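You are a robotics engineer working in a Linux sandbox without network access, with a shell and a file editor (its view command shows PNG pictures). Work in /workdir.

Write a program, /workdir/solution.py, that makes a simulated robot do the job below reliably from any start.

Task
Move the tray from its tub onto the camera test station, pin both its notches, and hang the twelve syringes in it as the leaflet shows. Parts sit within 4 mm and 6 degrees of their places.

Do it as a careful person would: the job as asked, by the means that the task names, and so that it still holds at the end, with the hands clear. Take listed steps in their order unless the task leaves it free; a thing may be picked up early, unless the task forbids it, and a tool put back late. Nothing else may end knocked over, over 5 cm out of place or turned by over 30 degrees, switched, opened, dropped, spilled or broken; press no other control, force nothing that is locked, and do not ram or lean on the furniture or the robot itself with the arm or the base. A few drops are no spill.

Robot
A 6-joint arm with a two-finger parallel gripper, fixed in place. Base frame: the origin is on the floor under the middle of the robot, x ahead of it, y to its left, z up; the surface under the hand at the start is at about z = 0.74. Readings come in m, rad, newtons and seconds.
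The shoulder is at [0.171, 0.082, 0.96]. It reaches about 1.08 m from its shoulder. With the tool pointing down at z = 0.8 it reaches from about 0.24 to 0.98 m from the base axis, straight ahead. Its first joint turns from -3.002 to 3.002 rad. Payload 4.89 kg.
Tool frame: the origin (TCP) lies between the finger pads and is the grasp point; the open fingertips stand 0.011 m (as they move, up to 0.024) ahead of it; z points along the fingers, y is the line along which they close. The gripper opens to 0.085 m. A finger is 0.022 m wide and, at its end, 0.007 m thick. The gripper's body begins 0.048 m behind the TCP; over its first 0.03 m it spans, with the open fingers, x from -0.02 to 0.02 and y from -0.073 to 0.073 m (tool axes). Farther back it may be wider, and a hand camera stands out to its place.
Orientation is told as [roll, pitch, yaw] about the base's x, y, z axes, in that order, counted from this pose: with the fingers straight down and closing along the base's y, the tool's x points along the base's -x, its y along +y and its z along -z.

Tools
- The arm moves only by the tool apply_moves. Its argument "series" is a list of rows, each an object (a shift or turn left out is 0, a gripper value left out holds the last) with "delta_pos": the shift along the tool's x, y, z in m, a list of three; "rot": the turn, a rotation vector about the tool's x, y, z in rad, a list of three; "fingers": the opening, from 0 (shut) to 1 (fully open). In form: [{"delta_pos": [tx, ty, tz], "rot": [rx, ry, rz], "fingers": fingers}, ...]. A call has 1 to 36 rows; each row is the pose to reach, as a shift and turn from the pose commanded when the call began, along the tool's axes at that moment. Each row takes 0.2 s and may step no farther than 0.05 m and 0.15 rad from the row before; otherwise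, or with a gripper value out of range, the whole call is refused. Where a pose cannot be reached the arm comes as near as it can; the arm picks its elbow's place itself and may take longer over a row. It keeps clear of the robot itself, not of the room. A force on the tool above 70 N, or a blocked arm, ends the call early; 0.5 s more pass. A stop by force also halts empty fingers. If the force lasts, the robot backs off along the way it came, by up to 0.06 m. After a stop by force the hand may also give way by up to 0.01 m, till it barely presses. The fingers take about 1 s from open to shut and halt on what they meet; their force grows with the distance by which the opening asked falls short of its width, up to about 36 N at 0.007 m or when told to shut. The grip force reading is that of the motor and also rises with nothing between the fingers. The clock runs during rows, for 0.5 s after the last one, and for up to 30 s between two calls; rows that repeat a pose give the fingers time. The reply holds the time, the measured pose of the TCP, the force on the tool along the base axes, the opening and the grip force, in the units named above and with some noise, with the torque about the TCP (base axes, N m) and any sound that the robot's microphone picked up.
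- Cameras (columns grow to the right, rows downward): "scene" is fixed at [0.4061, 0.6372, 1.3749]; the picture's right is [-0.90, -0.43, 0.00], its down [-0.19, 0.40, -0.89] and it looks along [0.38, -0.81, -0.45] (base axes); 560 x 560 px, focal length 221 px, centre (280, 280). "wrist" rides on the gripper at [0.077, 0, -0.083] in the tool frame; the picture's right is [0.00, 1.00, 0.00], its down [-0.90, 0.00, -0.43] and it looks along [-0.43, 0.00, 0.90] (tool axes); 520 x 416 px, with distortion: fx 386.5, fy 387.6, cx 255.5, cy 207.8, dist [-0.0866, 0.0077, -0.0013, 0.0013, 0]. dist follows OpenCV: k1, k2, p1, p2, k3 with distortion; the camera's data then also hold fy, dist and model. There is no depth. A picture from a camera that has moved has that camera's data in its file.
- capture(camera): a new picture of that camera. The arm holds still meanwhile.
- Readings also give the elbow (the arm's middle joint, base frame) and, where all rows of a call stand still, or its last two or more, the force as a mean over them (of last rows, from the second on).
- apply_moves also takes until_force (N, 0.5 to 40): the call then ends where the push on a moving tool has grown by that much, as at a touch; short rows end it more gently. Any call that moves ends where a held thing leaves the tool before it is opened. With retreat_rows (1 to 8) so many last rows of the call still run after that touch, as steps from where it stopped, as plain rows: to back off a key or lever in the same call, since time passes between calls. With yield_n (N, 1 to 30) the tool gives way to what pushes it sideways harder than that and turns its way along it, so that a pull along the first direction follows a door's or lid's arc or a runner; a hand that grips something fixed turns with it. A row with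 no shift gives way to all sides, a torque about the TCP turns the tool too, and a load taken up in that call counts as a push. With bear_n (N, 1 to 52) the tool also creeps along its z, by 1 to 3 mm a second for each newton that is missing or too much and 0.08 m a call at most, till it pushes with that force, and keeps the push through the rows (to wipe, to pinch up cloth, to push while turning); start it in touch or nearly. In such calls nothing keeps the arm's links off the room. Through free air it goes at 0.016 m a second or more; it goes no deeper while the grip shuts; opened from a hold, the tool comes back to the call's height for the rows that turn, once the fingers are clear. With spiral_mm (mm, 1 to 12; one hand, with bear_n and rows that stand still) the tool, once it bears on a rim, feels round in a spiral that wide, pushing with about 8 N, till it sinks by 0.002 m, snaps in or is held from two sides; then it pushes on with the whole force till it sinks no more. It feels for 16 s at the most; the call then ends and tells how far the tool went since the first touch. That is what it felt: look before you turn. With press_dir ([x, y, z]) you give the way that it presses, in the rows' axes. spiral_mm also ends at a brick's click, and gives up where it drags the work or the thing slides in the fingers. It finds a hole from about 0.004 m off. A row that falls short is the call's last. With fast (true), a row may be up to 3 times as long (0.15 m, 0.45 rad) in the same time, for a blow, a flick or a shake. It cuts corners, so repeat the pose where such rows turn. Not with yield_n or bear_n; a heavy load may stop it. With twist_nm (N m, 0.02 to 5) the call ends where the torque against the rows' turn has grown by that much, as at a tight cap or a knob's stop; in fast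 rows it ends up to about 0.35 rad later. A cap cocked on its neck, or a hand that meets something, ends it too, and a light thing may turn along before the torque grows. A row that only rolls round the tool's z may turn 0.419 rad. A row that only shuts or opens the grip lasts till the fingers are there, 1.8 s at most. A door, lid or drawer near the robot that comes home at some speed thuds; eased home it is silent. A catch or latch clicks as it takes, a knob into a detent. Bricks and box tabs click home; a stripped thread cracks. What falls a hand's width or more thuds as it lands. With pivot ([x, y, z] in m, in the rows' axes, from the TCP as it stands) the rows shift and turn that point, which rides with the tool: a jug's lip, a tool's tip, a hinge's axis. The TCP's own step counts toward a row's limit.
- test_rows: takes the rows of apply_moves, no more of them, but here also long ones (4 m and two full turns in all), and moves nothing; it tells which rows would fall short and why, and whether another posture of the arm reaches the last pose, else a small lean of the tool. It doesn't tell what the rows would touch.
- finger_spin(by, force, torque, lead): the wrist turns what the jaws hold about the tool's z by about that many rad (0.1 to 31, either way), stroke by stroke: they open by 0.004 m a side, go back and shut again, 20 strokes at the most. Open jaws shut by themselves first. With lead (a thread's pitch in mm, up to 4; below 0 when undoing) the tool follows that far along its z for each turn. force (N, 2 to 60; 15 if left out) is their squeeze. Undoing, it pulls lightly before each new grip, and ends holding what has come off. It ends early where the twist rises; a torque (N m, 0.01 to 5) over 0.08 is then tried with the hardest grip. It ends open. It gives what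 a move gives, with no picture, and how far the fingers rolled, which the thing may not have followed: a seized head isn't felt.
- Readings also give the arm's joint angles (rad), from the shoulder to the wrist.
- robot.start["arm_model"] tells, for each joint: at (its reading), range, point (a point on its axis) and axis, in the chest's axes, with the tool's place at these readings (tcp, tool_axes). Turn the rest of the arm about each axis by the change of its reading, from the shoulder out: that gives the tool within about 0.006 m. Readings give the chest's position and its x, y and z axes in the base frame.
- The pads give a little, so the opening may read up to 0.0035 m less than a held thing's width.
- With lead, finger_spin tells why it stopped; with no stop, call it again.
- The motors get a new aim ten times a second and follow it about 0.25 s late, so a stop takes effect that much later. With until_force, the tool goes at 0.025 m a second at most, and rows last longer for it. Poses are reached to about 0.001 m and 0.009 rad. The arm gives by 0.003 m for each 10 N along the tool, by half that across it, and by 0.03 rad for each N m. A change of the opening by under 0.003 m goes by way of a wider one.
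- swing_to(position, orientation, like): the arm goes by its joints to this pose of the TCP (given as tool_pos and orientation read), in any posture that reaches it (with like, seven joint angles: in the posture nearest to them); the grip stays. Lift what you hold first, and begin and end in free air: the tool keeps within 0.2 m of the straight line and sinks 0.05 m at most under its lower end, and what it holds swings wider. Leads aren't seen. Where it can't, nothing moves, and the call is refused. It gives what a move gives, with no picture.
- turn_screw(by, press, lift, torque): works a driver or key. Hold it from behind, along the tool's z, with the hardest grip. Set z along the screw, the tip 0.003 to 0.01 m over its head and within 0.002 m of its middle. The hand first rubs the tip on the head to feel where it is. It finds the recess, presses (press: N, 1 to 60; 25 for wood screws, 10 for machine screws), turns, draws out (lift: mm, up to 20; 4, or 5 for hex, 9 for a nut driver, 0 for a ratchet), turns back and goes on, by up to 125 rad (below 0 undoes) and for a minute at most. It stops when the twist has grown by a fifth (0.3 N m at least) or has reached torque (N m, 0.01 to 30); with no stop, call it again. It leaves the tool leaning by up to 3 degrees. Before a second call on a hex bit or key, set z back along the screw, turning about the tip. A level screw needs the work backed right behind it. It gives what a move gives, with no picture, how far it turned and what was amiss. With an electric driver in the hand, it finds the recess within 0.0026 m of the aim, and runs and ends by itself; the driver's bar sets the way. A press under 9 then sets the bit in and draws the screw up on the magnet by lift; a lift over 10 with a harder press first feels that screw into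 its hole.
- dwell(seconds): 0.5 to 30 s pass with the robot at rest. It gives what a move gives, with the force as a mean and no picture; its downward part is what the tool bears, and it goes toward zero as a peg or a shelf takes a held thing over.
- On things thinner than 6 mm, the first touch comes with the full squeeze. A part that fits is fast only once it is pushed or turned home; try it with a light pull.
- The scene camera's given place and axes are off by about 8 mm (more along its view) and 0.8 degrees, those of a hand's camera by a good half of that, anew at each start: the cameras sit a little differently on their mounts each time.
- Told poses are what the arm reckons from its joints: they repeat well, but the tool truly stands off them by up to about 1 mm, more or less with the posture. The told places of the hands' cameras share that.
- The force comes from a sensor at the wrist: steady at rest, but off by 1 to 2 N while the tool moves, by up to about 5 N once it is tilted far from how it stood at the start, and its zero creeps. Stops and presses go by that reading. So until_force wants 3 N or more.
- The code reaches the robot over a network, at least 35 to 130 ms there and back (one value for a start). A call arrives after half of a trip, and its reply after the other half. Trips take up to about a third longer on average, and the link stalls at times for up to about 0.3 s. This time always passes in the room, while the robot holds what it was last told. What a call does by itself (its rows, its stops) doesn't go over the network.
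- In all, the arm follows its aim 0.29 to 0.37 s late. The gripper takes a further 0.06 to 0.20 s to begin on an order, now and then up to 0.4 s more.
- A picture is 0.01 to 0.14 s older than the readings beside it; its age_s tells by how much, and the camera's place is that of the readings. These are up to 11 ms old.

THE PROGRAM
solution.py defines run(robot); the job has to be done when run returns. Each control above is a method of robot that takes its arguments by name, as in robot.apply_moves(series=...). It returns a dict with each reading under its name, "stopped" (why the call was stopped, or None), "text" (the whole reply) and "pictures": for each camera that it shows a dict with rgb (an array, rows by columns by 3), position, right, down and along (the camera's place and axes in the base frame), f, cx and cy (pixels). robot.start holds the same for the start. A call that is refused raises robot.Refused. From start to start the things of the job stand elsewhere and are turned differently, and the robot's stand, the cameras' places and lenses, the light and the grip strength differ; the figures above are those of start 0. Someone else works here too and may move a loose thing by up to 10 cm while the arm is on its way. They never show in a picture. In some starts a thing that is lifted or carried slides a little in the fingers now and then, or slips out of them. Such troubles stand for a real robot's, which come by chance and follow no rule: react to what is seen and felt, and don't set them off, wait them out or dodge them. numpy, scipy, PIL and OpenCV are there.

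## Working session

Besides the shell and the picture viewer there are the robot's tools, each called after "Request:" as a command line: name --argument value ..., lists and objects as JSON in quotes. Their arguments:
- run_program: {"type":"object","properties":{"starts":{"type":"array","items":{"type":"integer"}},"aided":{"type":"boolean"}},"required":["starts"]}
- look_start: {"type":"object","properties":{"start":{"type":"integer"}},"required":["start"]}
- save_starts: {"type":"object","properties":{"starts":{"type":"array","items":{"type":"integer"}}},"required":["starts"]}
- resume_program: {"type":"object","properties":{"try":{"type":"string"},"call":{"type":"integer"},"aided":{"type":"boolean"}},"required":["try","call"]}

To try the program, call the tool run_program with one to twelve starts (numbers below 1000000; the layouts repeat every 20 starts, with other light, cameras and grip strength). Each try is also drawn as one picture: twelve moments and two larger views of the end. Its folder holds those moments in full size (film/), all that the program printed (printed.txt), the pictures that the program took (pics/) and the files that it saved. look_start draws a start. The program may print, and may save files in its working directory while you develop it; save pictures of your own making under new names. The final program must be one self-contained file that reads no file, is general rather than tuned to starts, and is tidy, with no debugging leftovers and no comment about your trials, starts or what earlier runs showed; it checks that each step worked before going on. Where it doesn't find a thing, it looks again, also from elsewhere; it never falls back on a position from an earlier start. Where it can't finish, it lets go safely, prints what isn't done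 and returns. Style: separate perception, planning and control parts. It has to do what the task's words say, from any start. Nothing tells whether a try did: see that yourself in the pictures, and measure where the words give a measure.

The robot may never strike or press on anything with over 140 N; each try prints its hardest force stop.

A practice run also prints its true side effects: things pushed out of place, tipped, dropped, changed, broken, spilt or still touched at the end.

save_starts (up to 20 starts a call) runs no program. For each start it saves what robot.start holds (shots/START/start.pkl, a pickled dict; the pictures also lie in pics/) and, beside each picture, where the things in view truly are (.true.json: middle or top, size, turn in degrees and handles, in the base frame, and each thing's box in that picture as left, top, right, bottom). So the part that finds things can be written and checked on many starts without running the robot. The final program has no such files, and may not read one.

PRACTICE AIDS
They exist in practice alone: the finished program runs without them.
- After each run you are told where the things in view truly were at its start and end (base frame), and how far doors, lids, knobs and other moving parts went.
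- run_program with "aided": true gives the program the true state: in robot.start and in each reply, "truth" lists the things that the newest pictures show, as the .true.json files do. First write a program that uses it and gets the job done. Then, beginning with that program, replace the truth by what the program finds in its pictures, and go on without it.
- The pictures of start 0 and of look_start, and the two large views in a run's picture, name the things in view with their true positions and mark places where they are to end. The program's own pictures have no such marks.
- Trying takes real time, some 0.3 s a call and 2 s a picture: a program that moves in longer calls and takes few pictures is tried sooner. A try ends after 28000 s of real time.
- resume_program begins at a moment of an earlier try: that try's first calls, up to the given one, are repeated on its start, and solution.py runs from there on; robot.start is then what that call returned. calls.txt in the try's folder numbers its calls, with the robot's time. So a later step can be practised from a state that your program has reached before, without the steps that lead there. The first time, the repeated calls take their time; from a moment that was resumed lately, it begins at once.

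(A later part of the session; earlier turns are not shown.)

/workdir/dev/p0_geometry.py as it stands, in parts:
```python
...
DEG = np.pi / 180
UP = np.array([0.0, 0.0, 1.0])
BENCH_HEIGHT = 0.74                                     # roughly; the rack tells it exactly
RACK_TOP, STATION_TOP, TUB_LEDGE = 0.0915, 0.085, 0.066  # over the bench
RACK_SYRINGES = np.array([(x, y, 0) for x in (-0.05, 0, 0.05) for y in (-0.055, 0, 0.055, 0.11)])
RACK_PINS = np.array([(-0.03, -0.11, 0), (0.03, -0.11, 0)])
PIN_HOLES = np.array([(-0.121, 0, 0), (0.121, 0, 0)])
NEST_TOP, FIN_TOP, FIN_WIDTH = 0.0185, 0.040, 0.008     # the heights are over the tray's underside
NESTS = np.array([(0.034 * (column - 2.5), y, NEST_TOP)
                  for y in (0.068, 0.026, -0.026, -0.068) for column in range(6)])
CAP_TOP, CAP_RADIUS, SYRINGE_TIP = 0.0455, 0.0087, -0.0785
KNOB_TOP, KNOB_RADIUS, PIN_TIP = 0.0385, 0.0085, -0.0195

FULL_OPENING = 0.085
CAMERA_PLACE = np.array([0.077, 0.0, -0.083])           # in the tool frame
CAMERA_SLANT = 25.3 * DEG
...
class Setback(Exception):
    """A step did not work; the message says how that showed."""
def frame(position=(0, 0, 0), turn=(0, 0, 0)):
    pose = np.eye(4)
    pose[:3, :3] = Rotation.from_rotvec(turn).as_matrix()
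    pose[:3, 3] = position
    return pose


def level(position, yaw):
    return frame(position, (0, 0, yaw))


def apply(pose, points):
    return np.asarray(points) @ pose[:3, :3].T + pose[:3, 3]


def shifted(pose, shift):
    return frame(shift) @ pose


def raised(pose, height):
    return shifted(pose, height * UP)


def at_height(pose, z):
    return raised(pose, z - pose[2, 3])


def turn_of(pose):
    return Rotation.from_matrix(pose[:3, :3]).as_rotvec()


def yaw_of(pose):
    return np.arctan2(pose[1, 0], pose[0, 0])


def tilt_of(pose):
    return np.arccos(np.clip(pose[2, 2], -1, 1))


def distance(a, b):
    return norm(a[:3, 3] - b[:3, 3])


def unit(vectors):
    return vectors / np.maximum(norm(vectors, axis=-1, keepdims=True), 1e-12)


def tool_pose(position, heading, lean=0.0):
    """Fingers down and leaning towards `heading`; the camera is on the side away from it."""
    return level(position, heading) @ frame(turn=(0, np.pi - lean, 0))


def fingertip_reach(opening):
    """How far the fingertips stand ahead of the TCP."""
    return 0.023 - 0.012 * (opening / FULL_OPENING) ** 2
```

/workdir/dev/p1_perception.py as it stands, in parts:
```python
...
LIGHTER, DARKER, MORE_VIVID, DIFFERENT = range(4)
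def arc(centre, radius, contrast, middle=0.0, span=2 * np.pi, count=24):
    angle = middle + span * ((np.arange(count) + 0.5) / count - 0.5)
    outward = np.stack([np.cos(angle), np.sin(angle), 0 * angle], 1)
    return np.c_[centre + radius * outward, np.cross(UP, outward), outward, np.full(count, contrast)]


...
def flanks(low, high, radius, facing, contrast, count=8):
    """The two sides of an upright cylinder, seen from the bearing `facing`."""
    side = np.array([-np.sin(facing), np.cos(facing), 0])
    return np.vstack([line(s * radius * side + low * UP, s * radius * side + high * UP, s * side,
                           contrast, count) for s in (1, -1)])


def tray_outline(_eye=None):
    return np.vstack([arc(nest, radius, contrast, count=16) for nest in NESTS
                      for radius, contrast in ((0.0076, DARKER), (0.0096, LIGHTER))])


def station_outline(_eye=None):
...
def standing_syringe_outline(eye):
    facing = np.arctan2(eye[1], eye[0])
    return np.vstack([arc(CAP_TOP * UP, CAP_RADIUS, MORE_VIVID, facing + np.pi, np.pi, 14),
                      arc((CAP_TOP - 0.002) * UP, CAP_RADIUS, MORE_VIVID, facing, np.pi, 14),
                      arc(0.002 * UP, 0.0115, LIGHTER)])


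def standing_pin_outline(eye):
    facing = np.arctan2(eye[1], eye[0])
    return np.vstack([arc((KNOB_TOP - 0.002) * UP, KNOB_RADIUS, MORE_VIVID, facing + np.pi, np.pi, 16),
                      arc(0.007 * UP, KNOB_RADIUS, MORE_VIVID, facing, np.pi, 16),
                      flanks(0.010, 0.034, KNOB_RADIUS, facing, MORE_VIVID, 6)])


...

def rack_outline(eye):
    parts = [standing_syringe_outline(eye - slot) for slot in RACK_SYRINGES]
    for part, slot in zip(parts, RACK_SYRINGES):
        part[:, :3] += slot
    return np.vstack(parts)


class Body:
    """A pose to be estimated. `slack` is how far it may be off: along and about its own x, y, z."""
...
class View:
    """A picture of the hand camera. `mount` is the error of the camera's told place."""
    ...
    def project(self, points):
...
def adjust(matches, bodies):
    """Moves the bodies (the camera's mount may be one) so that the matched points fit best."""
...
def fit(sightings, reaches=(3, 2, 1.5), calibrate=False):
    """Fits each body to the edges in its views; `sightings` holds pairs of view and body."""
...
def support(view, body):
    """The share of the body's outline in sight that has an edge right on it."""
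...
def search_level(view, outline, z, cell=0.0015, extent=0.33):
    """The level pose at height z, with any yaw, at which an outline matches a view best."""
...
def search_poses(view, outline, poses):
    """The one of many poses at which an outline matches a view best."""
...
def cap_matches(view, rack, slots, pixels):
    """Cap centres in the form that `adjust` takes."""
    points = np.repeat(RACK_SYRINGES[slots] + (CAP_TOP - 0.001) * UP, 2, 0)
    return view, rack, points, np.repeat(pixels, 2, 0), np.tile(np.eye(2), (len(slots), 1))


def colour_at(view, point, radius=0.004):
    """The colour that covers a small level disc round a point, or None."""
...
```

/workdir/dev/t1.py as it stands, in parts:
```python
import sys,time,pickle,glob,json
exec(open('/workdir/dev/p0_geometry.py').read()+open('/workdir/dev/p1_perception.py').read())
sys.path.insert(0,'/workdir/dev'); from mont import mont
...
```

```bash
cd /workdir; python3 - <<'EOF'
s=open('dev/p1_perception.py').read()
a=s.index('def standing_pin_outline'); b=s.index('def rack_outline')
s=s[:a]+'''def pin_outline(eye):
    facing = np.arctan2(eye[1], eye[0])
    return np.vstack([arc((KNOB_TOP - 0.0009) * UP, 0.0074, MORE_VIVID, facing + np.pi, 140 * DEG, 20),
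                      arc(0.0083 * UP, KNOB_RADIUS, MORE_VIVID, facing, 130 * DEG, 20),
                      arc(0.0086 * UP, 0.0116, DIFFERENT, facing, 110 * DEG, 14),
                      flanks(0.014, 0.034, KNOB_RADIUS, facing, DIFFERENT)])


def held_syringe_outline(eye):
    facing = np.arctan2(eye[1], eye[0])
    return np.vstack([arc(CAP_TOP * UP, CAP_RADIUS, DIFFERENT, facing + np.pi, 120 * DEG, 14),
                      arc((CAP_TOP - 0.0025) * UP, CAP_RADIUS, DIFFERENT, facing, 140 * DEG, 14),
                      arc(0.0024 * UP, 0.0055, MORE_VIVID, facing, 170 * DEG, 16),
                      arc(0 * UP, 0.0115, DIFFERENT, facing, 170 * DEG, 18),
                      arc((SYRINGE_TIP + 0.003) * UP, 0.0040, MORE_VIVID, facing, 150 * DEG, 12),
                      flanks(0.006, 0.030, 0.0055, facing, DIFFERENT)])


'''+s[b:]
s=s.replace("arc(0.002 * UP, 0.0115, LIGHTER)","arc(0.0022 * UP, 0.0115, LIGHTER)")
open('dev/p1_perception.py','w').write(s)
s=open('dev/p0_geometry.py').read().replace("0.0385, 0.0085, -0.0195","0.0385, 0.0083, -0.0195")
open('dev/p0_geometry.py','w').write(s)
EOF
cat > dev/p2_planning.py <<'EOF'
# ======================================================================================
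# Planning
# ======================================================================================

def steps_between(start, goal, pace, turn_pace=0.09):
    """Poses along a straight line that ease in and out, at most `pace` apart."""
    turn = turn_of(inv(start) @ goal)
    count = int(1.5 * max(distance(start, goal) / pace, norm(turn) / turn_pace)) + 1
    shares = np.arange(1, count + 1) / count
    return [shifted(start @ frame(turn=s * turn), s * (goal[:3, 3] - start[:3, 3]))
            for s in shares ** 2 * (3 - 2 * shares)]


def viewing_pose(target, stand_off, heading, slant):
    """The tool pose from which the camera looks at a target, `slant` off the vertical."""
    pose = tool_pose((0, 0, 0), heading, slant - CAMERA_SLANT)
    gaze = apply(level((0, 0, 0), heading), (np.sin(slant), 0, -np.cos(slant)))
    return shifted(pose, target - stand_off * gaze - apply(pose, CAMERA_PLACE))


def route_over(start, goal, height):
    """Up to a safe height, across, and down."""
    corners = [at_height(pose, height) for pose in (start, goal) if pose[2, 3] < height - 0.002]
    return corners + [goal]


class Reach:
    """Tells from the arm's model whether the tool can follow a route."""

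    LEAST_ELBOW_BEND = 0.35

    def __init__(self, start, tool):
        model = start["arm_model"]
        self.used = [k for k, axis in enumerate(model["axis"]) if norm(axis) > 0.5]
        chest = np.transpose(start["chest axes"])
        self.rest, self.tool = np.array(model["at"])[self.used], tool
        self.points = np.array(model["point"])[self.used] @ chest.T + start["chest position"]
        self.axes = unit(np.array(model["axis"])[self.used] @ chest.T)
        self.low, self.high = (np.array(model["range"])[self.used] + (0.05, -0.05)).T
        self.low[2] = self.LEAST_ELBOW_BEND

    def _forward(self, joints):
        chain, points, axes = np.eye(4), [], []
        turns = Rotation.from_rotvec(self.axes * (joints - self.rest)[:, None]).as_matrix()
        for point, axis, turn in zip(self.points, self.axes, turns):
            points.append(apply(chain, point))
            axes.append(chain[:3, :3] @ axis)
            chain = chain @ np.block([[turn, (point - turn @ point)[:, None]], [np.zeros(3), 1]])
        pose = chain @ self.tool
        return pose, np.c_[np.cross(axes, pose[:3, 3] - points), 0.3 * np.array(axes)].T

    def _solve(self, joints, goal):
        for _ in range(15):
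            pose, jacobian = self._forward(joints)
            miss = np.r_[goal[:3, 3] - pose[:3, 3], 0.3 * turn_of(goal @ inv(pose))]
            if norm(miss) < 3e-4:
                return joints
            step = jacobian.T @ np.linalg.solve(jacobian @ jacobian.T + 1e-5 * np.eye(6), miss)
            joints = np.clip(joints + step * min(1, 0.5 / np.abs(step).max()), self.low, self.high)
        return None

    def allows(self, joint_readings, route):
        joints = np.array(joint_readings)[self.used]
        pose = self._forward(joints)[0]
        for goal in route:
            for step in steps_between(pose, goal, 0.25, 0.8):
                joints = self._solve(joints, step)
                if joints is None:
                    return False
            pose = goal
        return True


def fin_grips():
    """Tool poses in the tray's frame that grip its fin, the most upright and central first.

    A leaning hand reaches farther; it leans so that its camera is on the upper side.
    """
    leans = [0, -10, -15, -20, -25, -30, -35, -40, 10, 20]
    choices = [(0.0, lean) for lean in leans]
    choices += [(offset, lean) for offset in (0.0, 0.01, 0.02) for lean in (-45, -50, -55)]
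    for offset, lean in choices:
        for heading in (np.pi, 0):
            pose = tool_pose((0, 0, 0), heading, lean * DEG)
            lowest_corner = apply(pose, [(x, 0, fingertip_reach(0)) for x in (-0.011, 0.011)])[:, 2].min()
            pad = apply(pose, (0, 0, 0.012))
            yield shifted(pose, (-pad[0] - offset * np.sign(pose[0, 2]), 0, NEST_TOP - lowest_corner))


def nearest_half_turn(pose, yaw):
    """A pose, or the same turned half round, whichever lies nearer to a yaw."""
    return pose if np.cos(yaw_of(pose) - yaw) >= 0 else pose @ level((0, 0, 0), np.pi)


def slides_in_fingers(tool, part):
    """Poses that a held part may have slid or swung to in the plane of the pads."""
    pad = tool @ frame((0, 0, 0.005))
    return [shifted(pad @ frame((x, 0, 0), (0, swing, 0)) @ inv(pad) @ part, -drop * UP)
            for x in np.arange(-0.006, 0.0061, 0.0015) for drop in np.arange(-0.003, 0.024, 0.0015)
            for swing in np.arange(-20, 21, 2) * DEG]


EOF
cat > dev/p3_control.py <<'EOF'
# ======================================================================================
# Control
# ======================================================================================

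class Arm:
    """Moves the tool to poses in the base frame and keeps the latest readings."""

    ROWS_PER_CALL = 32

    def __init__(self, robot):
        self.robot = robot
        self.mount = Body(np.eye(4), slack=(0.006, 0.006, 0.015, 0.01, 0.01, 0.01))
        self._note(robot.start)
        self.reach = Reach(robot.start, self.pose)

    def _note(self, reply):
        turn = Rotation.from_euler("xyz", reply["orientation"]).as_rotvec()
        self.pose = frame(reply["tool_pos"], turn) @ tool_pose((0, 0, 0), 0)
        self.opening, self.joints = reply["width"], reply["joint angles"]

    def _send(self, rows, **options):
        try:
            reply = self.robot.apply_moves(series=rows, **options)
        except self.robot.Refused as refusal:
            raise Setback(f"a move was refused: {refusal}") from refusal
        self._note(reply)
        return reply["stopped"]

    def can_follow(self, route):
        return self.reach.allows(self.joints, route)

    def move(self, *route, pace=0.045, opening=None, touch=None):
        """Follows a route. With `touch` (N) it ends at a contact, and tells whether there was one."""
        poses = [self.pose]
        for goal in route:
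            poses += steps_between(poses[-1], goal, pace) + [goal]
        options = {"until_force": touch} if touch else {}
        for first in range(0, len(poses) - 1, self.ROWS_PER_CALL):
            steps = [inv(poses[first]) @ pose for pose in poses[first + 1:first + 1 + self.ROWS_PER_CALL]]
            rows = [{"delta_pos": step[:3, 3].tolist(), "rot": turn_of(step).tolist()} for step in steps]
            if opening is not None:
                rows[0]["fingers"] = opening / FULL_OPENING
            stopped = self._send(rows, **options)
            if stopped and touch and "as much as was asked" in stopped:
                return True
            if stopped:
                raise Setback(stopped)
        if distance(self.pose, poses[-1]) > 0.006:
            raise Setback("the arm fell short of its goal")
        return False

    def feel(self, goal, force):
        return self.move(goal, pace=0.007, touch=force)

    def set_fingers(self, opening):
        self._send([{"fingers": opening / FULL_OPENING}])

    def holds(self, width):
        return abs(self.opening - width) < 0.003

    def look(self):
        picture = self.robot.capture(camera="wrist")["pictures"]["wrist"]
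        return View(picture, self.mount, self.pose, self.opening)


EOF
cat > dev/p4_job.py <<'EOF'
# ======================================================================================
# The job
# ======================================================================================

class Kind:
    """What the handling needs to know about pins or syringes."""

    def __init__(self, name, top, tip, width, grip_height, standing_outline, held_outline):
        self.name, self.top, self.tip, self.width = name, top, tip, width
        self.grip_height = grip_height
        self.standing_outline, self.held_outline = standing_outline, held_outline


PIN = Kind("pin", KNOB_TOP, PIN_TIP, 2 * KNOB_RADIUS, 0.033, pin_outline, pin_outline)
SYRINGE = Kind("syringe", CAP_TOP, SYRINGE_TIP, 2 * CAP_RADIUS, 0.042,
               standing_syringe_outline, held_syringe_outline)


def trace(*a): pass


class Job:
    def __init__(self, robot):
        self.arm = Arm(robot)
        self.bench = BENCH_HEIGHT
        self.rack = self.station = self.tray = None
        self.sightings = []
        self.pattern, self.stock = {}, {}

    # ---- getting about

    @property
    def skyline(self):
        """The top of the tallest thing on rack or station."""
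        return self.bench + STATION_TOP + NEST_TOP + CAP_TOP

    @property
    def heading(self):
        """The direction from the bench's front to its back."""
        return yaw_of((self.station or self.rack).pose) + np.pi / 2

    def route_to(self, goal):
        return route_over(self.arm.pose, goal, self.skyline + 0.04)

    def look_at(self, target, stand_off, heading, slant):
        """A view of a target; where the wanted pose is out of reach, from the nearest one that isn't."""
        azimuth = np.arctan2(target[1], target[0])
        choices = [(heading, slant + extra * DEG) for extra in (0, 10, 20)]
        choices += [(azimuth, degrees * DEG) for degrees in (20, 30, 40, 50, 58)]
        for choice in choices:
            route = self.route_to(viewing_pose(target, stand_off, *choice))
            if self.arm.can_follow(route):
                self.arm.move(*route, opening=FULL_OPENING)
                return self.arm.look()
        return None

    def looks(self, requests):
        """Views for (target, stand-off, heading, slant), taken one by one as they are needed."""
        return filter(None, (self.look_at(*request) for request in requests))

    # ---- finding things

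    def find_rack(self):
        """Finds the rack, and calibrates the hand camera on it from several sides."""
        sweep = [(apply(level((0, 0, 0), a * DEG), (r, 0, self.bench + RACK_TOP)), 0.45, a * DEG, 25 * DEG)
                 for r in (0.62, 0.85) for a in (-35, -10, 15, -60, 40, 65, -85)]
        for view in itertools.chain([self.arm.look()], self.looks(sweep)):
            found = find_rack(view, self.bench)
            if found and self.calibrate_on(found[0]):
                return
        raise Setback("the rack is nowhere to be seen")

    def calibrate_on(self, rough):
        self.rack = Body(rough, rack_outline, (0.03, 0.03, 0.01, 0, 0, 0.1))
        middle = apply(rough, (0, 0.01, 0.02))
        views = list(self.looks([(middle, 0.33, self.heading, 0), (middle, 0.31, self.heading - 80 * DEG, 22 * DEG),
                                 (middle, 0.34, self.heading, 42 * DEG), (middle, 0.31, self.heading + 80 * DEG, 22 * DEG)]))
        found = [(view, find_rack(view, self.bench)) for view in views]
        matches = [cap_matches(view, self.rack, *result[1:]) for view, result in found if result]
        if len(matches) < 2:
            return False
        adjust(matches, [self.rack, self.arm.mount])
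        self.sightings = [(view, self.rack) for view in views]
        fit(self.sightings, calibrate=True)
        trace('calibrated', self.arm.mount.moved, self.rack.pose[:3, 3], yaw_of(self.rack.pose) / DEG, [support(*s) for s in self.sightings], len(matches))
        self.bench = self.rack.pose[2, 3] - RACK_TOP
        for slot, cap in enumerate(apply(self.rack.pose, RACK_SYRINGES + CAP_TOP * UP)):
            votes = Counter(filter(None, (colour_at(view, cap) for view in views)))
            self.stock[slot] = votes.most_common(1)[0][0] if votes else None
        return min(support(*sighting) for sighting in self.sightings) > 0.6

    def find_station(self):
        top = self.bench + STATION_TOP
        for view in self.looks((apply(self.rack.pose, (x, 0, 0)), 0.4, self.heading, 15 * DEG)
                               for x in (-0.25, -0.5, 0.25, -0.75, 0.5)):
            pose, score = search_level(view, station_outline(), top)
            if score < 0.3:
                continue
            station = Body(nearest_half_turn(pose, yaw_of(self.rack.pose)), station_outline,
                           (0.01, 0.01, 0.003, 0, 0, 0.1))
            closer = [(view, station) for view in self.looks([(pose[:3, 3], 0.32, self.heading, 10 * DEG)])]
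            fit([(view, station)] + closer)
            trace('station', score, station.pose[:3, 3], yaw_of(station.pose) / DEG, [support(*s) for s in closer])
            if closer and support(*closer[0]) > 0.6:
                self.station = station
                self.sightings += [(view, station)] + closer
                fit(self.sightings, (2, 1.5), calibrate=True)
                trace('calibrated', self.arm.mount.moved, self.station.pose[:3, 3], yaw_of(self.station.pose) / DEG)
                return
        raise Setback("the station is nowhere to be seen")

    def read_leaflet(self):
        requests = [(apply(self.station.pose, (x, 0.27, -0.03)), stand_off, self.heading, slant * DEG)
                    for stand_off, slant in ((0.38, 32), (0.3, 45)) for x in (0.05, -0.13, 0.23, -0.31, 0.41, -0.49)]
        for view in self.looks(requests):
            pattern = read_leaflet(view, self.station.pose[:3, 0])
            trace('leaflet', pattern)
            if pattern and Counter(pattern.values()) == Counter(self.stock.values()):
                self.pattern = pattern
                return
        raise Setback("no leaflet that matches the syringes could be read")

    def tray_in(self, view, heights):
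        """The tray, if the view shows it at one of these heights."""
        pose, score = max((search_level(view, tray_outline(), z) for z in heights), key=lambda found: found[1])
        tray = Body(pose, tray_outline, (0.01, 0.01, 0.01, 0.05, 0.05, 0.1))
        if score > 0.2:
            fit([(view, tray)])
        trace('tray', score, tray.pose[:3, 3], yaw_of(tray.pose) / DEG, tilt_of(tray.pose) / DEG, support(view, tray))
        return tray if score > 0.2 and support(view, tray) > 0.45 else None

    def find_tray(self, near=None):
        heights = [self.bench + TUB_LEDGE]
        spots = [apply(self.station.pose, (x, y, 0)) for x, y in
                 ((-0.33, 0), (-0.55, 0), (-0.4, 0.2), (0, 0), (0.5, 0), (-0.8, 0))]
        if near is not None:
            heights += [self.bench + STATION_TOP, self.bench]
            spots.insert(0, near)
        for view in self.looks((spot, 0.42, self.heading, 15 * DEG) for spot in spots):
            for _ in range(3):
                tray = self.tray_in(view, heights)
                if tray is None:
                    break
                if norm(view.project(tray.pose[:3, 3]) - view.centre) < 60:
                    return tray.pose
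                view = self.look_at(tray.pose[:3, 3], 0.38, self.heading, 15 * DEG) or view
        raise Setback("the tray is nowhere to be seen")

    def held_grip(self, view, outline, grip):
        """The tool's pose in the frame of what it holds, as the view shows it."""
        expected = view.tool @ inv(grip)
        slack = (0.003, 0.001, 0.003, 0.02, 0.04, 0.02)
        held = Body(expected, outline, slack)
        fit([(view, held)], (4, 3, 2))
        if support(view, held) < 0.75:
            shape = outline(apply(inv(expected), view.pose[:3, 3]))
            slid = Body(search_poses(view, shape[::1 + len(shape) // 200], slides_in_fingers(view.tool, expected)),
                        outline, slack)
            fit([(view, slid)], (5, 3, 2))
            held = max(held, slid, key=lambda body: support(view, body))
        change = inv(expected) @ held.pose
        trace('held', change[:3, 3] * 1000, turn_of(change) / DEG, support(view, held), held.pose[:3, 3])
        if support(view, held) < 0.45:
            raise Setback("the held part doesn't show between the fingers")
        return inv(held.pose) @ view.tool

    # ---- the tray

    def plan_tray_grip(self, tray):
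        goal = nearest_half_turn(self.station.pose, yaw_of(tray))
        for grip in fin_grips():
            above = raised(tray @ grip, 0.065)
            if self.arm.can_follow(self.route_to(above) + [tray @ grip, above, raised(goal @ grip, 0.05), goal @ grip]):
                return grip
        raise Setback("the tray is out of reach")

    def take_tray(self, tray):
        """Grips the fin and lifts the tray; the tray is looked for anew if it isn't where it was."""
        arm = self.arm
        for _ in range(5):
            grip = self.plan_tray_grip(tray)
            arm.move(*self.route_to(raised(tray @ grip, 0.06)), opening=0.022)
            seen = self.tray_in(arm.look(), [tray[2, 3]])
            if seen is not None and distance(seen.pose, tray) < 0.006:
                tray = nearest_half_turn(seen.pose, yaw_of(tray))
                arm.move(raised(tray @ grip, 0.035))
                if not arm.feel(tray @ grip, 6):
                    there = Body(tray, tray_outline, (0.003, 0.003, 0.003, 0.02, 0.02, 0.05))
                    view = arm.look()
                    fit([(view, there)], (5, 3, 2))
                    trace('at fin', there.moved * 1000, support(view, there))
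                    if support(view, there) > 0.5 and abs(there.moved[1]) < 0.003:
                        arm.set_fingers(0)
                        if arm.holds(FIN_WIDTH):
                            grip = inv(there.pose) @ arm.pose
                            arm.move(raised(arm.pose, 0.065), pace=0.012)
                            return grip
                        arm.set_fingers(0.022)
                arm.move(raised(arm.pose, 0.06))
            tray = self.find_tray(tray[:3, 3])
        raise Setback("the tray's fin could not be gripped")

    def set_tray_down(self, grip):
        arm = self.arm
        grip = self.held_grip(arm.look(), tray_outline, grip)
        goal = nearest_half_turn(self.station.pose, yaw_of(arm.pose @ inv(grip)))
        arm.move(raised(goal, 0.047) @ grip, pace=0.025)
        for height in (0.018, 0):
            grip = self.held_grip(arm.look(), tray_outline, grip)
            arm.move(at_height(goal @ grip, arm.pose[2, 3]))
            arm.feel(raised(goal, height or -0.004) @ grip, 5)
        trace('set down', (inv(goal) @ arm.pose @ inv(grip))[:3, 3] * 1000)
        arm.set_fingers(0.02)
        arm.move(raised(arm.pose, 0.06))

    def tray_is_seated(self):
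        middle = apply(self.station.pose, NEST_TOP * UP)
        views = list(self.looks([(middle, 0.28, self.heading + 60 * DEG, 25 * DEG), (middle, 0.27, self.heading, 10 * DEG)]))
        tray = self.tray_in(views[-1], [self.station.pose[2, 3]])
        if tray is None:
            return False
        tray = Body(nearest_half_turn(tray.pose, yaw_of(self.station.pose)), tray_outline, tray.slack)
        fit(self.sightings + [(view, tray) for view in views], (2, 1.5), calibrate=True)
        notches = apply(inv(self.station.pose) @ tray.pose, PIN_HOLES) - PIN_HOLES
        trace('seated', notches.ravel() * 1000, tilt_of(tray.pose) / DEG, self.arm.mount.moved)
        self.tray = tray
        return np.abs(notches[:, :2]).max() < 0.0016 and np.abs(notches[:, 2]).max() < 0.002 and tilt_of(tray.pose) < DEG

    def move_tray(self):
        near = None
        for _ in range(5):
            try:
                self.set_tray_down(self.take_tray(self.find_tray(near)))
                if self.tray_is_seated():
                    return
            except Setback as setback:
                trace('SETBACK', setback)
                self.arm.look()
                self.arm.set_fingers(0.022)
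                self.arm.move(raised(self.arm.pose, 0.05))
            near = self.arm.pose[:3, 3] * (1, 1, 0) + self.station.pose[2, 3] * UP
        raise Setback("the tray could not be seated")

    # ---- pins and syringes

    def standing(self, view, kind, colour, seat):
        """The pose of a part that stands at about `seat`, or None if the view shows none there."""
        part = Body(seat, kind.standing_outline, (0.003, 0.003, 0.0005, 0.01, 0.01, 0))
        fit([(view, part)], (5, 3, 2))
        trace('standing', part.moved * 1000, support(view, part), colour_at(view, apply(part.pose, (kind.top - 0.001) * UP)))
        if support(view, part) > 0.5 and colour_at(view, apply(part.pose, (kind.top - 0.001) * UP)) == colour:
            return part.pose
        return None

    def transfer(self, kind, colour, source, target):
        arm = self.arm
        source, target = level(source, self.heading), level(target, self.heading)
        carry = self.skyline + 0.022 - kind.tip
        for lean in (0, 10, 20, 30):
            grip = tool_pose((0, 0, kind.grip_height), 0, lean * DEG)
            route = [pose @ grip for pose in (source, at_height(source, carry), at_height(target, carry), target)]
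            if arm.can_follow(self.route_to(route[0]) + route):
                break
        arm.move(*self.route_to(raised(source @ grip, 0.055)), opening=0.032)
        part = self.standing(arm.look(), kind, colour, source)
        if part is None:
            raise Setback("the part isn't there")
        source = level(apply(part, kind.grip_height * UP) - kind.grip_height * UP, self.heading)
        arm.move(raised(source @ grip, 0.036))
        if arm.feel(source @ grip, 5):
            raise Setback("the fingers met something")
        arm.set_fingers(0)
        if not arm.holds(kind.width):
            raise Setback("no grip")
        arm.move(at_height(source, carry) @ grip, pace=0.03)
        grip = self.held_grip(arm.look(), kind.held_outline, grip)
        arm.move(at_height(target, carry) @ grip, pace=0.035)
        grip = self.held_grip(arm.look(), kind.held_outline, grip)
        for _ in range(4):
            arm.move(raised(target, 0.008 - kind.tip) @ grip, pace=0.025)
            view = arm.look()
            grip = self.held_grip(view, kind.held_outline, grip)
            tray = Body(self.tray.pose, tray_outline, (0.002, 0.002, 0.001, 0, 0, 0))
            fit([(view, tray)], (3, 2))
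            seat = shifted(target, tray.pose[:3, 3] - self.tray.pose[:3, 3])
            trace('local', tray.moved[:3] * 1000, support(view, tray))
            arm.move(raised(seat, 0.005 - kind.tip) @ grip)
            touched = arm.feel(raised(seat, -0.004) @ grip, 5)
            short = (inv(seat) @ arm.pose @ inv(grip))[:3, 3]
            trace('inserted', touched, short * 1000)
            if short[2] < 0.002:
                break
        else:
            raise Setback("it doesn't go in")
        arm.set_fingers(0.03)
        arm.move(raised(arm.pose, 0.055))
        if self.standing(arm.look(), kind, colour, seat) is None:
            raise Setback("it isn't seated")

    def do(self):
        self.find_rack()
        self.find_station()
        self.read_leaflet()
        self.move_tray()
        for slot, hole in zip(RACK_PINS, PIN_HOLES):
            trace('PIN')
            self.transfer(PIN, "yellow", apply(self.rack.pose, slot), apply(self.station.pose, hole))
        for nest, colour in self.pattern.items():
            slot = next(slot for slot in self.stock if self.stock[slot] == colour)
            del self.stock[slot]
            trace('SYRINGE', nest, colour, slot)
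            self.transfer(SYRINGE, colour, apply(self.rack.pose, RACK_SYRINGES[slot]), apply(self.tray.pose, NESTS[nest]))
        self.look_at(apply(self.station.pose, 0.04 * UP), 0.32, self.heading, 5 * DEG)


def run(robot):
    job = Job(robot)
    try:
        job.do()
    except Setback as setback:
        print("Not done:", setback)
        job.arm.look()
        job.arm.set_fingers(0.04)
        job.arm.move(raised(job.arm.pose, 0.05))
        job.look_at(job.arm.pose[:3, 3] * (1, 1, 0) + 0.8 * UP, 0.38, job.heading, 10 * DEG)
        job.arm.robot.capture(camera="scene")
EOF
cat > dev/tail.py <<'EOF'


# ---- development tail
import sys
np.set_printoptions(precision=4, suppress=True, linewidth=200)
_log = open('log.txt', 'w')
def trace(*a):
    print(*[round(float(x), 3) if isinstance(x, (float, np.floating)) else ([round(float(y), 2) for y in x] if isinstance(x, list) and x and isinstance(x[0], (float, np.floating)) else x) for x in a], file=_log, flush=True)
class _Spy:
    def __init__(s, r):
        s.r = r; s.start = r.start; s.Refused = r.Refused; s.n = 0; s.prev = {}
        s.truth(r.start)
    def truth(s, o):
        for t in o.get('truth') or []:
            if 'tub' in t['name'] or 'leaflet' in t['name']:
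                v = (t['centre'], t.get('yaw'), t.get('tilt'))
                if s.prev.get(t['name']) != v: trace('      TRUTH', t['name'], v)
                s.prev[t['name']] = v
            elif ('syringe' in t['name'] or 'pin' in t['name']) and (t['centre'][2] > 0.845 or t.get('tilt')) or 'wide' in t['name'] and s.prev.get('w') != t['centre']:
                if 'wide' in t['name']: s.prev['w'] = t['centre']
                trace('      TRUTH', t['name'], t['centre'], t.get('yaw'), t.get('tilt'))
    def __getattr__(s, name):
        def call(**k):
            o = getattr(s.r, name)(**k); s.n += 1
            if name == 'capture':
                trace('   #%d capture' % s.n); s.truth(o)
            elif name != 'test_rows':
                extra = [l for l in o['text'].split('\n') if 'sound' in l or 'heard' in l or 'micro' in l]
                trace('   #%d' % s.n, name, 't', o['t'], o['tool_pos'], o['orientation'], 'F', o['force'], 'w', o['width'], o['finger_force'], (o['stopped'] or '')[:150], *extra)
            return o
        return call
_run = run
def run(robot):
    _run(_Spy(robot))
EOF
cat > dev/build.sh <<'EOF'
cd /workdir; cat dev/p0_geometry.py dev/p1_perception.py dev/p2_planning.py dev/p3_control.py dev/p4_job.py dev/tail.py > solution.py; python3 -m py_compile solution.py
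EOF
sh dev/build.sh
```

```text
(no output)
```

Request:
run_program --starts '[14]' --aided true

```text
start 14: the program ran to its end; ended at 759 s after 204 calls; force stops 0; side effects: none; picture: runs/006_start14/film.png
truly, at the start (base frame, m): wide-bore test tray middle [1.057, 0.082, 0.826], turned -132.0 degrees; locating pin middle [0.548, -0.216, 0.841], turned 45.0 degrees; locating pin middle [0.506, -0.258, 0.841], turned 45.0 degrees; red test syringe middle [0.718, -0.357, 0.815], turned 45.0 degrees; red test syringe middle [0.679, -0.318, 0.815], turned 45.0 degrees; red test syringe middle [0.64, -0.279, 0.815], turned 45.0 degrees; red test syringe middle [0.601, -0.24, 0.815], turned 45.0 degrees; blue test syringe middle [0.682, -0.392, 0.815], turned 45.0 degrees; blue test syringe middle [0.643, -0.354, 0.815], turned 45.0 degrees; blue test syringe middle [0.605, -0.315, 0.815], turned 45.0 degrees; blue test syringe middle [0.566, -0.276, 0.815], turned 45.0 degrees; green test syringe middle [0.647, -0.428, 0.815], turned 45.0 degrees; green test syringe middle [0.608, -0.389, 0.815], turned 45.0 degrees; green test syringe middle [0.569, -0.35, 0.815], turned 45.0 degrees; green test syringe middle [0.53, -0.311, 0.815], turned 45.0 degrees
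truly, at the end (base frame, m): wide-bore test tray middle [1.057, 0.082, 0.826], turned -132.0 degrees; locating pin middle [0.548, -0.216, 0.841], turned 45.0 degrees; locating pin middle [0.506, -0.258, 0.841], turned 45.0 degrees; red test syringe middle [0.718, -0.357, 0.815], turned 45.0 degrees; red test syringe middle [0.679, -0.318, 0.815], turned 45.0 degrees; red test syringe middle [0.64, -0.279, 0.815], turned 45.0 degrees; red test syringe middle [0.601, -0.24, 0.815], turned 45.0 degrees; blue test syringe middle [0.682, -0.392, 0.815], turned 45.0 degrees; blue test syringe middle [0.643, -0.354, 0.815], turned 45.0 degrees; blue test syringe middle [0.605, -0.315, 0.815], turned 45.0 degrees; blue test syringe middle [0.566, -0.276, 0.815], turned 45.0 degrees; green test syringe middle [0.647, -0.428, 0.815], turned 45.0 degrees; green test syringe middle [0.608, -0.389, 0.815], turned 45.0 degrees; green test syringe middle [0.569, -0.35, 0.815], turned 45.0 degrees; green test syringe middle [0.53, -0.311, 0.815], turned 45.0 degrees; test tray tub middle [1.057, 0.082, 0.788], turned -132.0 degrees
Not done: the tray could not be seated
```

```bash
cd /workdir; cat runs/006_start14/log.txt | cut -c1-260 | head -150
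```

```text
      TRUTH wide-bore test tray [1.06, 0.08, 0.83] -132.0 0
   #1 capture
   #2 apply_moves t 4.2 [0.64, -0.34, 1.07] [-0.0, 0.45, -0.79] F [-0.7, -0.1, -0.4] w 0.085 0.0 
   #3 capture
   #4 apply_moves t 10.2 [0.64, -0.28, 1.05] [0.0, 0.06, -2.18] F [-0.4, 0.0, 0.3] w 0.085 0.0 
   #5 capture
   #6 apply_moves t 16.1 [0.53, -0.22, 1.05] [0.01, -0.29, -0.8] F [0.0, 0.1, 0.6] w 0.085 0.0 
   #7 capture
   #8 apply_moves t 22.3 [0.58, -0.34, 1.05] [-0.0, 0.06, 0.61] F [0.2, 0.8, 0.6] w 0.085 0.0 
   #9 capture
calibrated [-0.0015 -0.0022  0.0097  0.0017 -0.0039 -0.0009] [ 0.6054 -0.3141  0.8321] -134.955 [1.0, 0.97, 0.92, 0.99] 3
   #10 apply_moves t 28.7 [0.75, -0.11, 1.12] [0.0, 0.18, -0.79] F [-0.3, 0.2, -0.1] w 0.085 0.0 
   #11 capture
   #12 apply_moves t 32.4 [0.79, -0.12, 1.04] [-0.0, 0.27, -0.79] F [-0.1, 0.5, 0.7] w 0.085 0.0 
   #13 capture
      TRUTH leaflet ([1.087, -0.271, 0.873], -139.0, 0)
station 0.578 [ 0.7961 -0.1227  0.8243] -134.998 [0.89]
calibrated [-0.0011 -0.0025  0.0097  0.0007 -0.0051  0.0026] [ 0.7961 -0.1228  0.8243] -135.211
   #14 apply_moves t 35.1 [0.87, -0.27, 1.04] [0.0, -0.11, -0.79] F [-0.6, 0.7, 0.2] w 0.085 0.1 
   #15 capture
leaflet {0: 'red', 2: 'blue', 4: 'green', 7: 'green', 9: 'red', 11: 'blue', 12: 'blue', 14: 'green', 16: 'red', 19: 'red', 21: 'green', 23: 'blue'}
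   #16 apply_moves t 39.6 [0.86, 0.09, 1.09] [0.0, -0.26, 0.1] F [-0.9, -0.3, 0.7] w 0.085 0.0 
   #17 capture
      TRUTH test tray tub ([1.057, 0.082, 0.788], -132.0, 0)
tray 0.662 [1.0574 0.0829 0.8069] 47.823 0.101 0.82
   #18 apply_moves t 48.2 [1.02, 0.08, 0.95] [0.18, 0.6, -1.88] F [-2.0, -0.6, 0.3] w 0.022 0.2 
   #19 apply_moves t 51.5 [1.05, 0.08, 0.91] [-0.0, 0.69, -2.3] F [-1.9, -1.0, 0.6] w 0.022 0.0 
   #20 capture
tray 0.321 [1.1031 0.1334 0.8069] 47.897 0.231 0.581
   #21 apply_moves t 60.4 [0.92, 0.07, 1.04] [0.2, -0.12, -0.39] F [-0.8, 0.2, -0.3] w 0.085 0.0 
   #22 apply_moves t 63.7 [0.88, 0.07, 1.07] [0.0, -0.26, 0.07] F [-0.2, 0.1, 0.4] w 0.085 0.1 
   #23 capture
tray 0.668 [1.0574 0.083  0.8069] 47.802 0.156 0.845
   #24 apply_moves t 74.3 [1.03, 0.08, 0.95] [0.17, 0.6, -1.89] F [-1.6, -0.4, 0.0] w 0.022 0.1 
   #25 apply_moves t 77.7 [1.05, 0.08, 0.91] [0.0, 0.7, -2.31] F [-1.9, -0.3, 0.0] w 0.022 0.2 
   #26 capture
tray 0.32 [1.1031 0.1333 0.8069] 47.91 0.205 0.575
   #27 apply_moves t 86.0 [0.92, 0.07, 1.04] [0.2, -0.12, -0.39] F [-1.0, -0.6, 0.6] w 0.085 0.0 
   #28 apply_moves t 89.4 [0.88, 0.07, 1.07] [0.0, -0.26, 0.08] F [-1.1, -0.3, 0.5] w 0.085 0.0 
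   #29 capture
tray 0.672 [1.0577 0.0829 0.8068] 47.813 0.094 0.848
   #30 apply_moves t 100.0 [1.03, 0.08, 0.95] [0.17, 0.6, -1.89] F [-2.4, -0.3, -0.1] w 0.022 0.0 
   #31 apply_moves t 103.4 [1.05, 0.08, 0.91] [-0.01, 0.69, -2.31] F [-2.5, -0.4, 0.1] w 0.022 0.0 
   #32 capture
tray 0.328 [1.1029 0.1333 0.807 ] 47.915 0.217 0.591
   #33 apply_moves t 112.1 [0.92, 0.07, 1.04] [0.19, -0.12, -0.39] F [-0.9, 0.0, -0.3] w 0.085 0.1 
   #34 apply_moves t 115.5 [0.88, 0.07, 1.07] [-0.0, -0.26, 0.08] F [-1.4, 0.3, 0.6] w 0.085 0.0 
   #35 capture
tray 0.674 [1.0575 0.0832 0.8068] 47.844 0.167 0.848
   #36 apply_moves t 126.4 [1.03, 0.08, 0.95] [0.18, 0.6, -1.89] F [-2.1, -0.4, 0.3] w 0.022 0.1 
   #37 apply_moves t 129.7 [1.05, 0.08, 0.91] [-0.01, 0.7, -2.31] F [-2.3, -0.5, 0.4] w 0.022 0.1 
   #38 capture
tray 0.326 [1.1029 0.1332 0.8071] 47.889 0.286 0.56
   #39 apply_moves t 138.4 [0.92, 0.07, 1.04] [0.2, -0.12, -0.38] F [-0.7, -0.2, -0.2] w 0.085 0.1 
   #40 apply_moves t 141.8 [0.88, 0.07, 1.07] [0.0, -0.26, 0.08] F [-1.0, 0.2, -0.1] w 0.085 0.0 
   #41 capture
tray 0.683 [1.0575 0.083  0.8069] 47.829 0.102 0.842
   #42 apply_moves t 153.0 [1.03, 0.08, 0.95] [0.18, 0.6, -1.88] F [-2.6, -0.3, 0.3] w 0.022 0.1 
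   #43 apply_moves t 156.4 [1.05, 0.08, 0.91] [0.01, 0.69, -2.3] F [-2.3, -0.6, 0.0] w 0.022 0.2 
   #44 capture
tray 0.328 [1.1031 0.1332 0.807 ] 47.903 0.266 0.577
   #45 apply_moves t 164.9 [0.92, 0.07, 1.04] [0.2, -0.12, -0.39] F [-0.7, 0.4, 0.3] w 0.085 0.0 
   #46 apply_moves t 168.2 [0.88, 0.07, 1.07] [0.01, -0.26, 0.07] F [-0.8, 0.5, 1.3] w 0.085 0.0 
   #47 capture
tray 0.68 [1.0575 0.0832 0.8071] 47.784 0.131 0.852
SETBACK the tray's fin could not be gripped
   #48 capture
   #49 apply_moves t 173.4 [0.88, 0.07, 1.07] [0.01, -0.26, 0.07] F [-0.7, 0.2, 0.7] w 0.022 0.1 
   #50 apply_moves t 174.7 [0.88, 0.07, 1.12] [0.01, -0.26, 0.07] F [-1.1, 0.1, 0.5] w 0.022 0.0 
   #51 apply_moves t 178.9 [0.81, 0.14, 1.12] [-0.0, 0.0, -0.79] F [-0.5, 0.9, 0.1] w 0.085 0.0 
   #52 capture
tray 0.57 [1.057  0.0826 0.8067] 47.807 0.195 0.772
   #53 apply_moves t 186.6 [0.91, 0.07, 1.04] [0.0, -0.25, 0.08] F [-2.3, 0.2, 0.5] w 0.085 0.2 
   #54 capture
tray 0.67 [1.0573 0.083  0.8068] 47.811 0.117 0.874
   #55 apply_moves t 198.0 [1.03, 0.08, 0.95] [0.18, 0.6, -1.89] F [-1.9, -0.2, 0.4] w 0.022 0.0 
   #56 apply_moves t 201.3 [1.05, 0.08, 0.91] [0.01, 0.69, -2.31] F [-2.4, -0.1, 0.9] w 0.022 0.0 
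   #57 capture
tray 0.316 [1.1029 0.1334 0.807 ] 47.916 0.223 0.583
   #58 apply_moves t 210.0 [0.92, 0.07, 1.04] [0.2, -0.12, -0.39] F [-1.3, 0.1, 0.5] w 0.085 0.1 
   #59 apply_moves t 213.3 [0.88, 0.07, 1.07] [0.01, -0.26, 0.08] F [-1.1, 0.1, 1.0] w 0.085 0.0 
   #60 capture
tray 0.666 [1.0575 0.0829 0.8065] 47.802 0.148 0.85
   #61 apply_moves t 224.8 [1.03, 0.07, 0.95] [0.17, 0.6, -1.89] F [-1.9, -0.5, 0.8] w 0.022 0.2 
   #62 apply_moves t 228.1 [1.05, 0.08, 0.91] [-0.01, 0.69, -2.31] F [-2.6, 0.1, 0.8] w 0.022 0.2 
   #63 capture
tray 0.329 [1.1031 0.1333 0.8071] 47.914 0.256 0.592
   #64 apply_moves t 236.8 [0.92, 0.07, 1.04] [0.2, -0.12, -0.39] F [-1.4, 0.1, 0.2] w 0.085 0.1 
   #65 apply_moves t 240.2 [0.88, 0.07, 1.07] [0.0, -0.25, 0.07] F [-1.2, 0.3, 1.0] w 0.085 0.1 
   #66 capture
tray 0.689 [1.0576 0.0829 0.8068] 47.815 0.064 0.844
   #67 apply_moves t 251.5 [1.03, 0.08, 0.95] [0.18, 0.6, -1.89] F [-2.6, 0.0, 0.4] w 0.022 0.0 
   #68 apply_moves t 254.8 [1.05, 0.08, 0.91] [0.01, 0.7, -2.3] F [-2.0, 0.0, 1.0] w 0.022 0.0 
   #69 capture
tray 0.324 [1.1259 0.1584 0.8073] 47.904 0.218 0.562
   #70 apply_moves t 263.7 [0.92, 0.07, 1.04] [0.2, -0.12, -0.39] F [-0.9, 0.6, 0.4] w 0.085 0.1 
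   #71 apply_moves t 267.0 [0.88, 0.07, 1.07] [0.0, -0.26, 0.08] F [-0.9, 0.7, 0.5] w 0.085 0.1 
   #72 capture
tray 0.67 [1.0576 0.0831 0.8068] 47.838 0.106 0.853
   #73 apply_moves t 277.4 [1.03, 0.08, 0.95] [0.18, 0.61, -1.89] F [-2.6, 0.0, 0.7] w 0.022 0.1 
   #74 apply_moves t 280.8 [1.05, 0.08, 0.91] [0.0, 0.7, -2.3] F [-2.0, -0.5, 0.3] w 0.022 0.0 
   #75 capture
tray 0.326 [1.1256 0.1585 0.807 ] 47.903 0.292 0.551
   #76 apply_moves t 289.1 [0.92, 0.07, 1.04] [0.2, -0.12, -0.39] F [-1.1, 0.7, 0.7] w 0.085 0.1 
   #77 apply_moves t 292.4 [0.88, 0.07, 1.07] [0.0, -0.25, 0.08] F [-0.9, 0.5, 0.2] w 0.085 0.1 
   #78 capture
tray 0.674 [1.0577 0.0831 0.8066] 47.8 0.133 0.849
   #79 apply_moves t 302.4 [1.03, 0.08, 0.95] [0.17, 0.6, -1.89] F [-2.0, -0.4, 0.3] w 0.022 0.1 
   #80 apply_moves t 305.8 [1.05, 0.08, 0.91] [0.0, 0.7, -2.3] F [-2.0, 0.0, 0.6] w 0.022 0.1 
   #81 capture
tray 0.324 [1.1031 0.1333 0.8069] 47.927 0.196 0.574
   #82 apply_moves t 314.1 [0.92, 0.07, 1.04] [0.2, -0.12, -0.39] F [-1.3, 0.8, 0.3] w 0.085 0.1 
   #83 apply_moves t 317.4 [0.88, 0.07, 1.07] [0.0, -0.26, 0.08] F [-1.2, 0.3, 0.1] w 0.085 0.0 
   #84 capture
tray 0.672 [1.0572 0.0832 0.807 ] 47.814 0.153 0.853
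SETBACK the tray's fin could not be gripped
   #85 capture
   #86 apply_moves t 321.4 [0.88, 0.07, 1.07] [0.0, -0.26, 0.08] F [-1.4, 0.9, -0.1] w 0.022 0.1 
   #87 apply_moves t 322.7 [0.88, 0.07, 1.12] [0.0, -0.26, 0.08] F [-1.4, 0.8, 0.2] w 0.022 0.0 
   #88 apply_moves t 326.9 [0.81, 0.14, 1.12] [-0.01, 0.01, -0.79] F [-0.3, 0.5, 0.2] w 0.085 0.1 
   #89 capture
tray 0.571 [1.057  0.0827 0.8067] 47.858 0.194 0.767
   #90 apply_moves t 333.4 [0.91, 0.07, 1.04] [0.0, -0.26, 0.07] F [-1.2, 0.4, 0.6] w 0.085 0.1 
   #91 capture
tray 0.688 [1.0574 0.0832 0.8066] 47.837 0.085 0.87
   #92 apply_moves t 343.5 [1.03, 0.08, 0.94] [0.18, 0.6, -1.89] F [-2.3, -0.3, 0.7] w 0.022 0.0 
   #93 apply_moves t 346.8 [1.05, 0.08, 0.91] [-0.0, 0.69, -2.3] F [-2.8, -0.2, 0.9] w 0.022 0.1 
   #94 capture
tray 0.321 [1.1031 0.1334 0.807 ] 47.916 0.248 0.579
   #95 apply_moves t 355.1 [0.92, 0.07, 1.04] [0.2, -0.12, -0.39] F [-1.1, 0.0, 0.3] w 0.085 0.0 
   #96 apply_moves t 358.5 [0.88, 0.07, 1.07] [0.0, -0.25, 0.08] F [-0.8, 0.6, 0.7] w 0.085 0.1 
   #97 capture
tray 0.677 [1.0577 0.0828 0.8068] 47.815 0.093 0.859
   #98 apply_moves t 368.1 [1.03, 0.08, 0.95] [0.18, 0.6, -1.88] F [-2.4, 0.4, -0.1] w 0.022 0.0 
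   #99 apply_moves t 371.4 [1.05, 0.08, 0.91] [0.0, 0.7, -2.3] F [-2.7, 0.1, 0.9] w 0.022 0.1 
   #100 capture
tray 0.325 [1.103  0.1332 0.8071] 47.895 0.26 0.576
   #101 apply_moves t 379.7 [0.92, 0.07, 1.04] [0.2, -0.12, -0.4] F [-1.6, 0.3, 0.4] w 0.085 0.1 
   #102 apply_moves t 383.1 [0.88, 0.07, 1.07] [0.01, -0.26, 0.07] F [-1.5, 0.6, 0.6] w 0.085 0.0 
   #103 capture
tray 0.68 [1.0574 0.0829 0.8068] 47.811 0.132 0.859
   #104 apply_moves t 393.2 [1.03, 0.08, 0.95] [0.18, 0.6, -1.89] F [-2.2, -0.4, 0.7] w 0.022 0.0 
   #105 apply_moves t 396.5 [1.05, 0.08, 0.91] [-0.0, 0.69, -2.31] F [-2.6, -0.3, 0.3] w 0.022 0.0 
   #106 capture
tray 0.32 [1.126  0.1585 0.8069] 47.912 0.282 0.577
   #107 apply_moves t 404.8 [0.92, 0.07, 1.04] [0.19, -0.12, -0.39] F [-1.0, 0.2, 0.7] w 0.085 0.0 
   #108 apply_moves t 408.1 [0.88, 0.07, 1.07] [-0.0, -0.26, 0.08] F [-1.2, 0.5, 0.3] w 0.085 0.0 
   #109 capture
tray 0.676 [1.0576 0.083  0.8068] 47.812 0.092 0.849
   #110 apply_moves t 418.2 [1.03, 0.08, 0.95] [0.18, 0.6, -1.89] F [-2.3, -0.6, 0.4] w 0.022 0.1 
```

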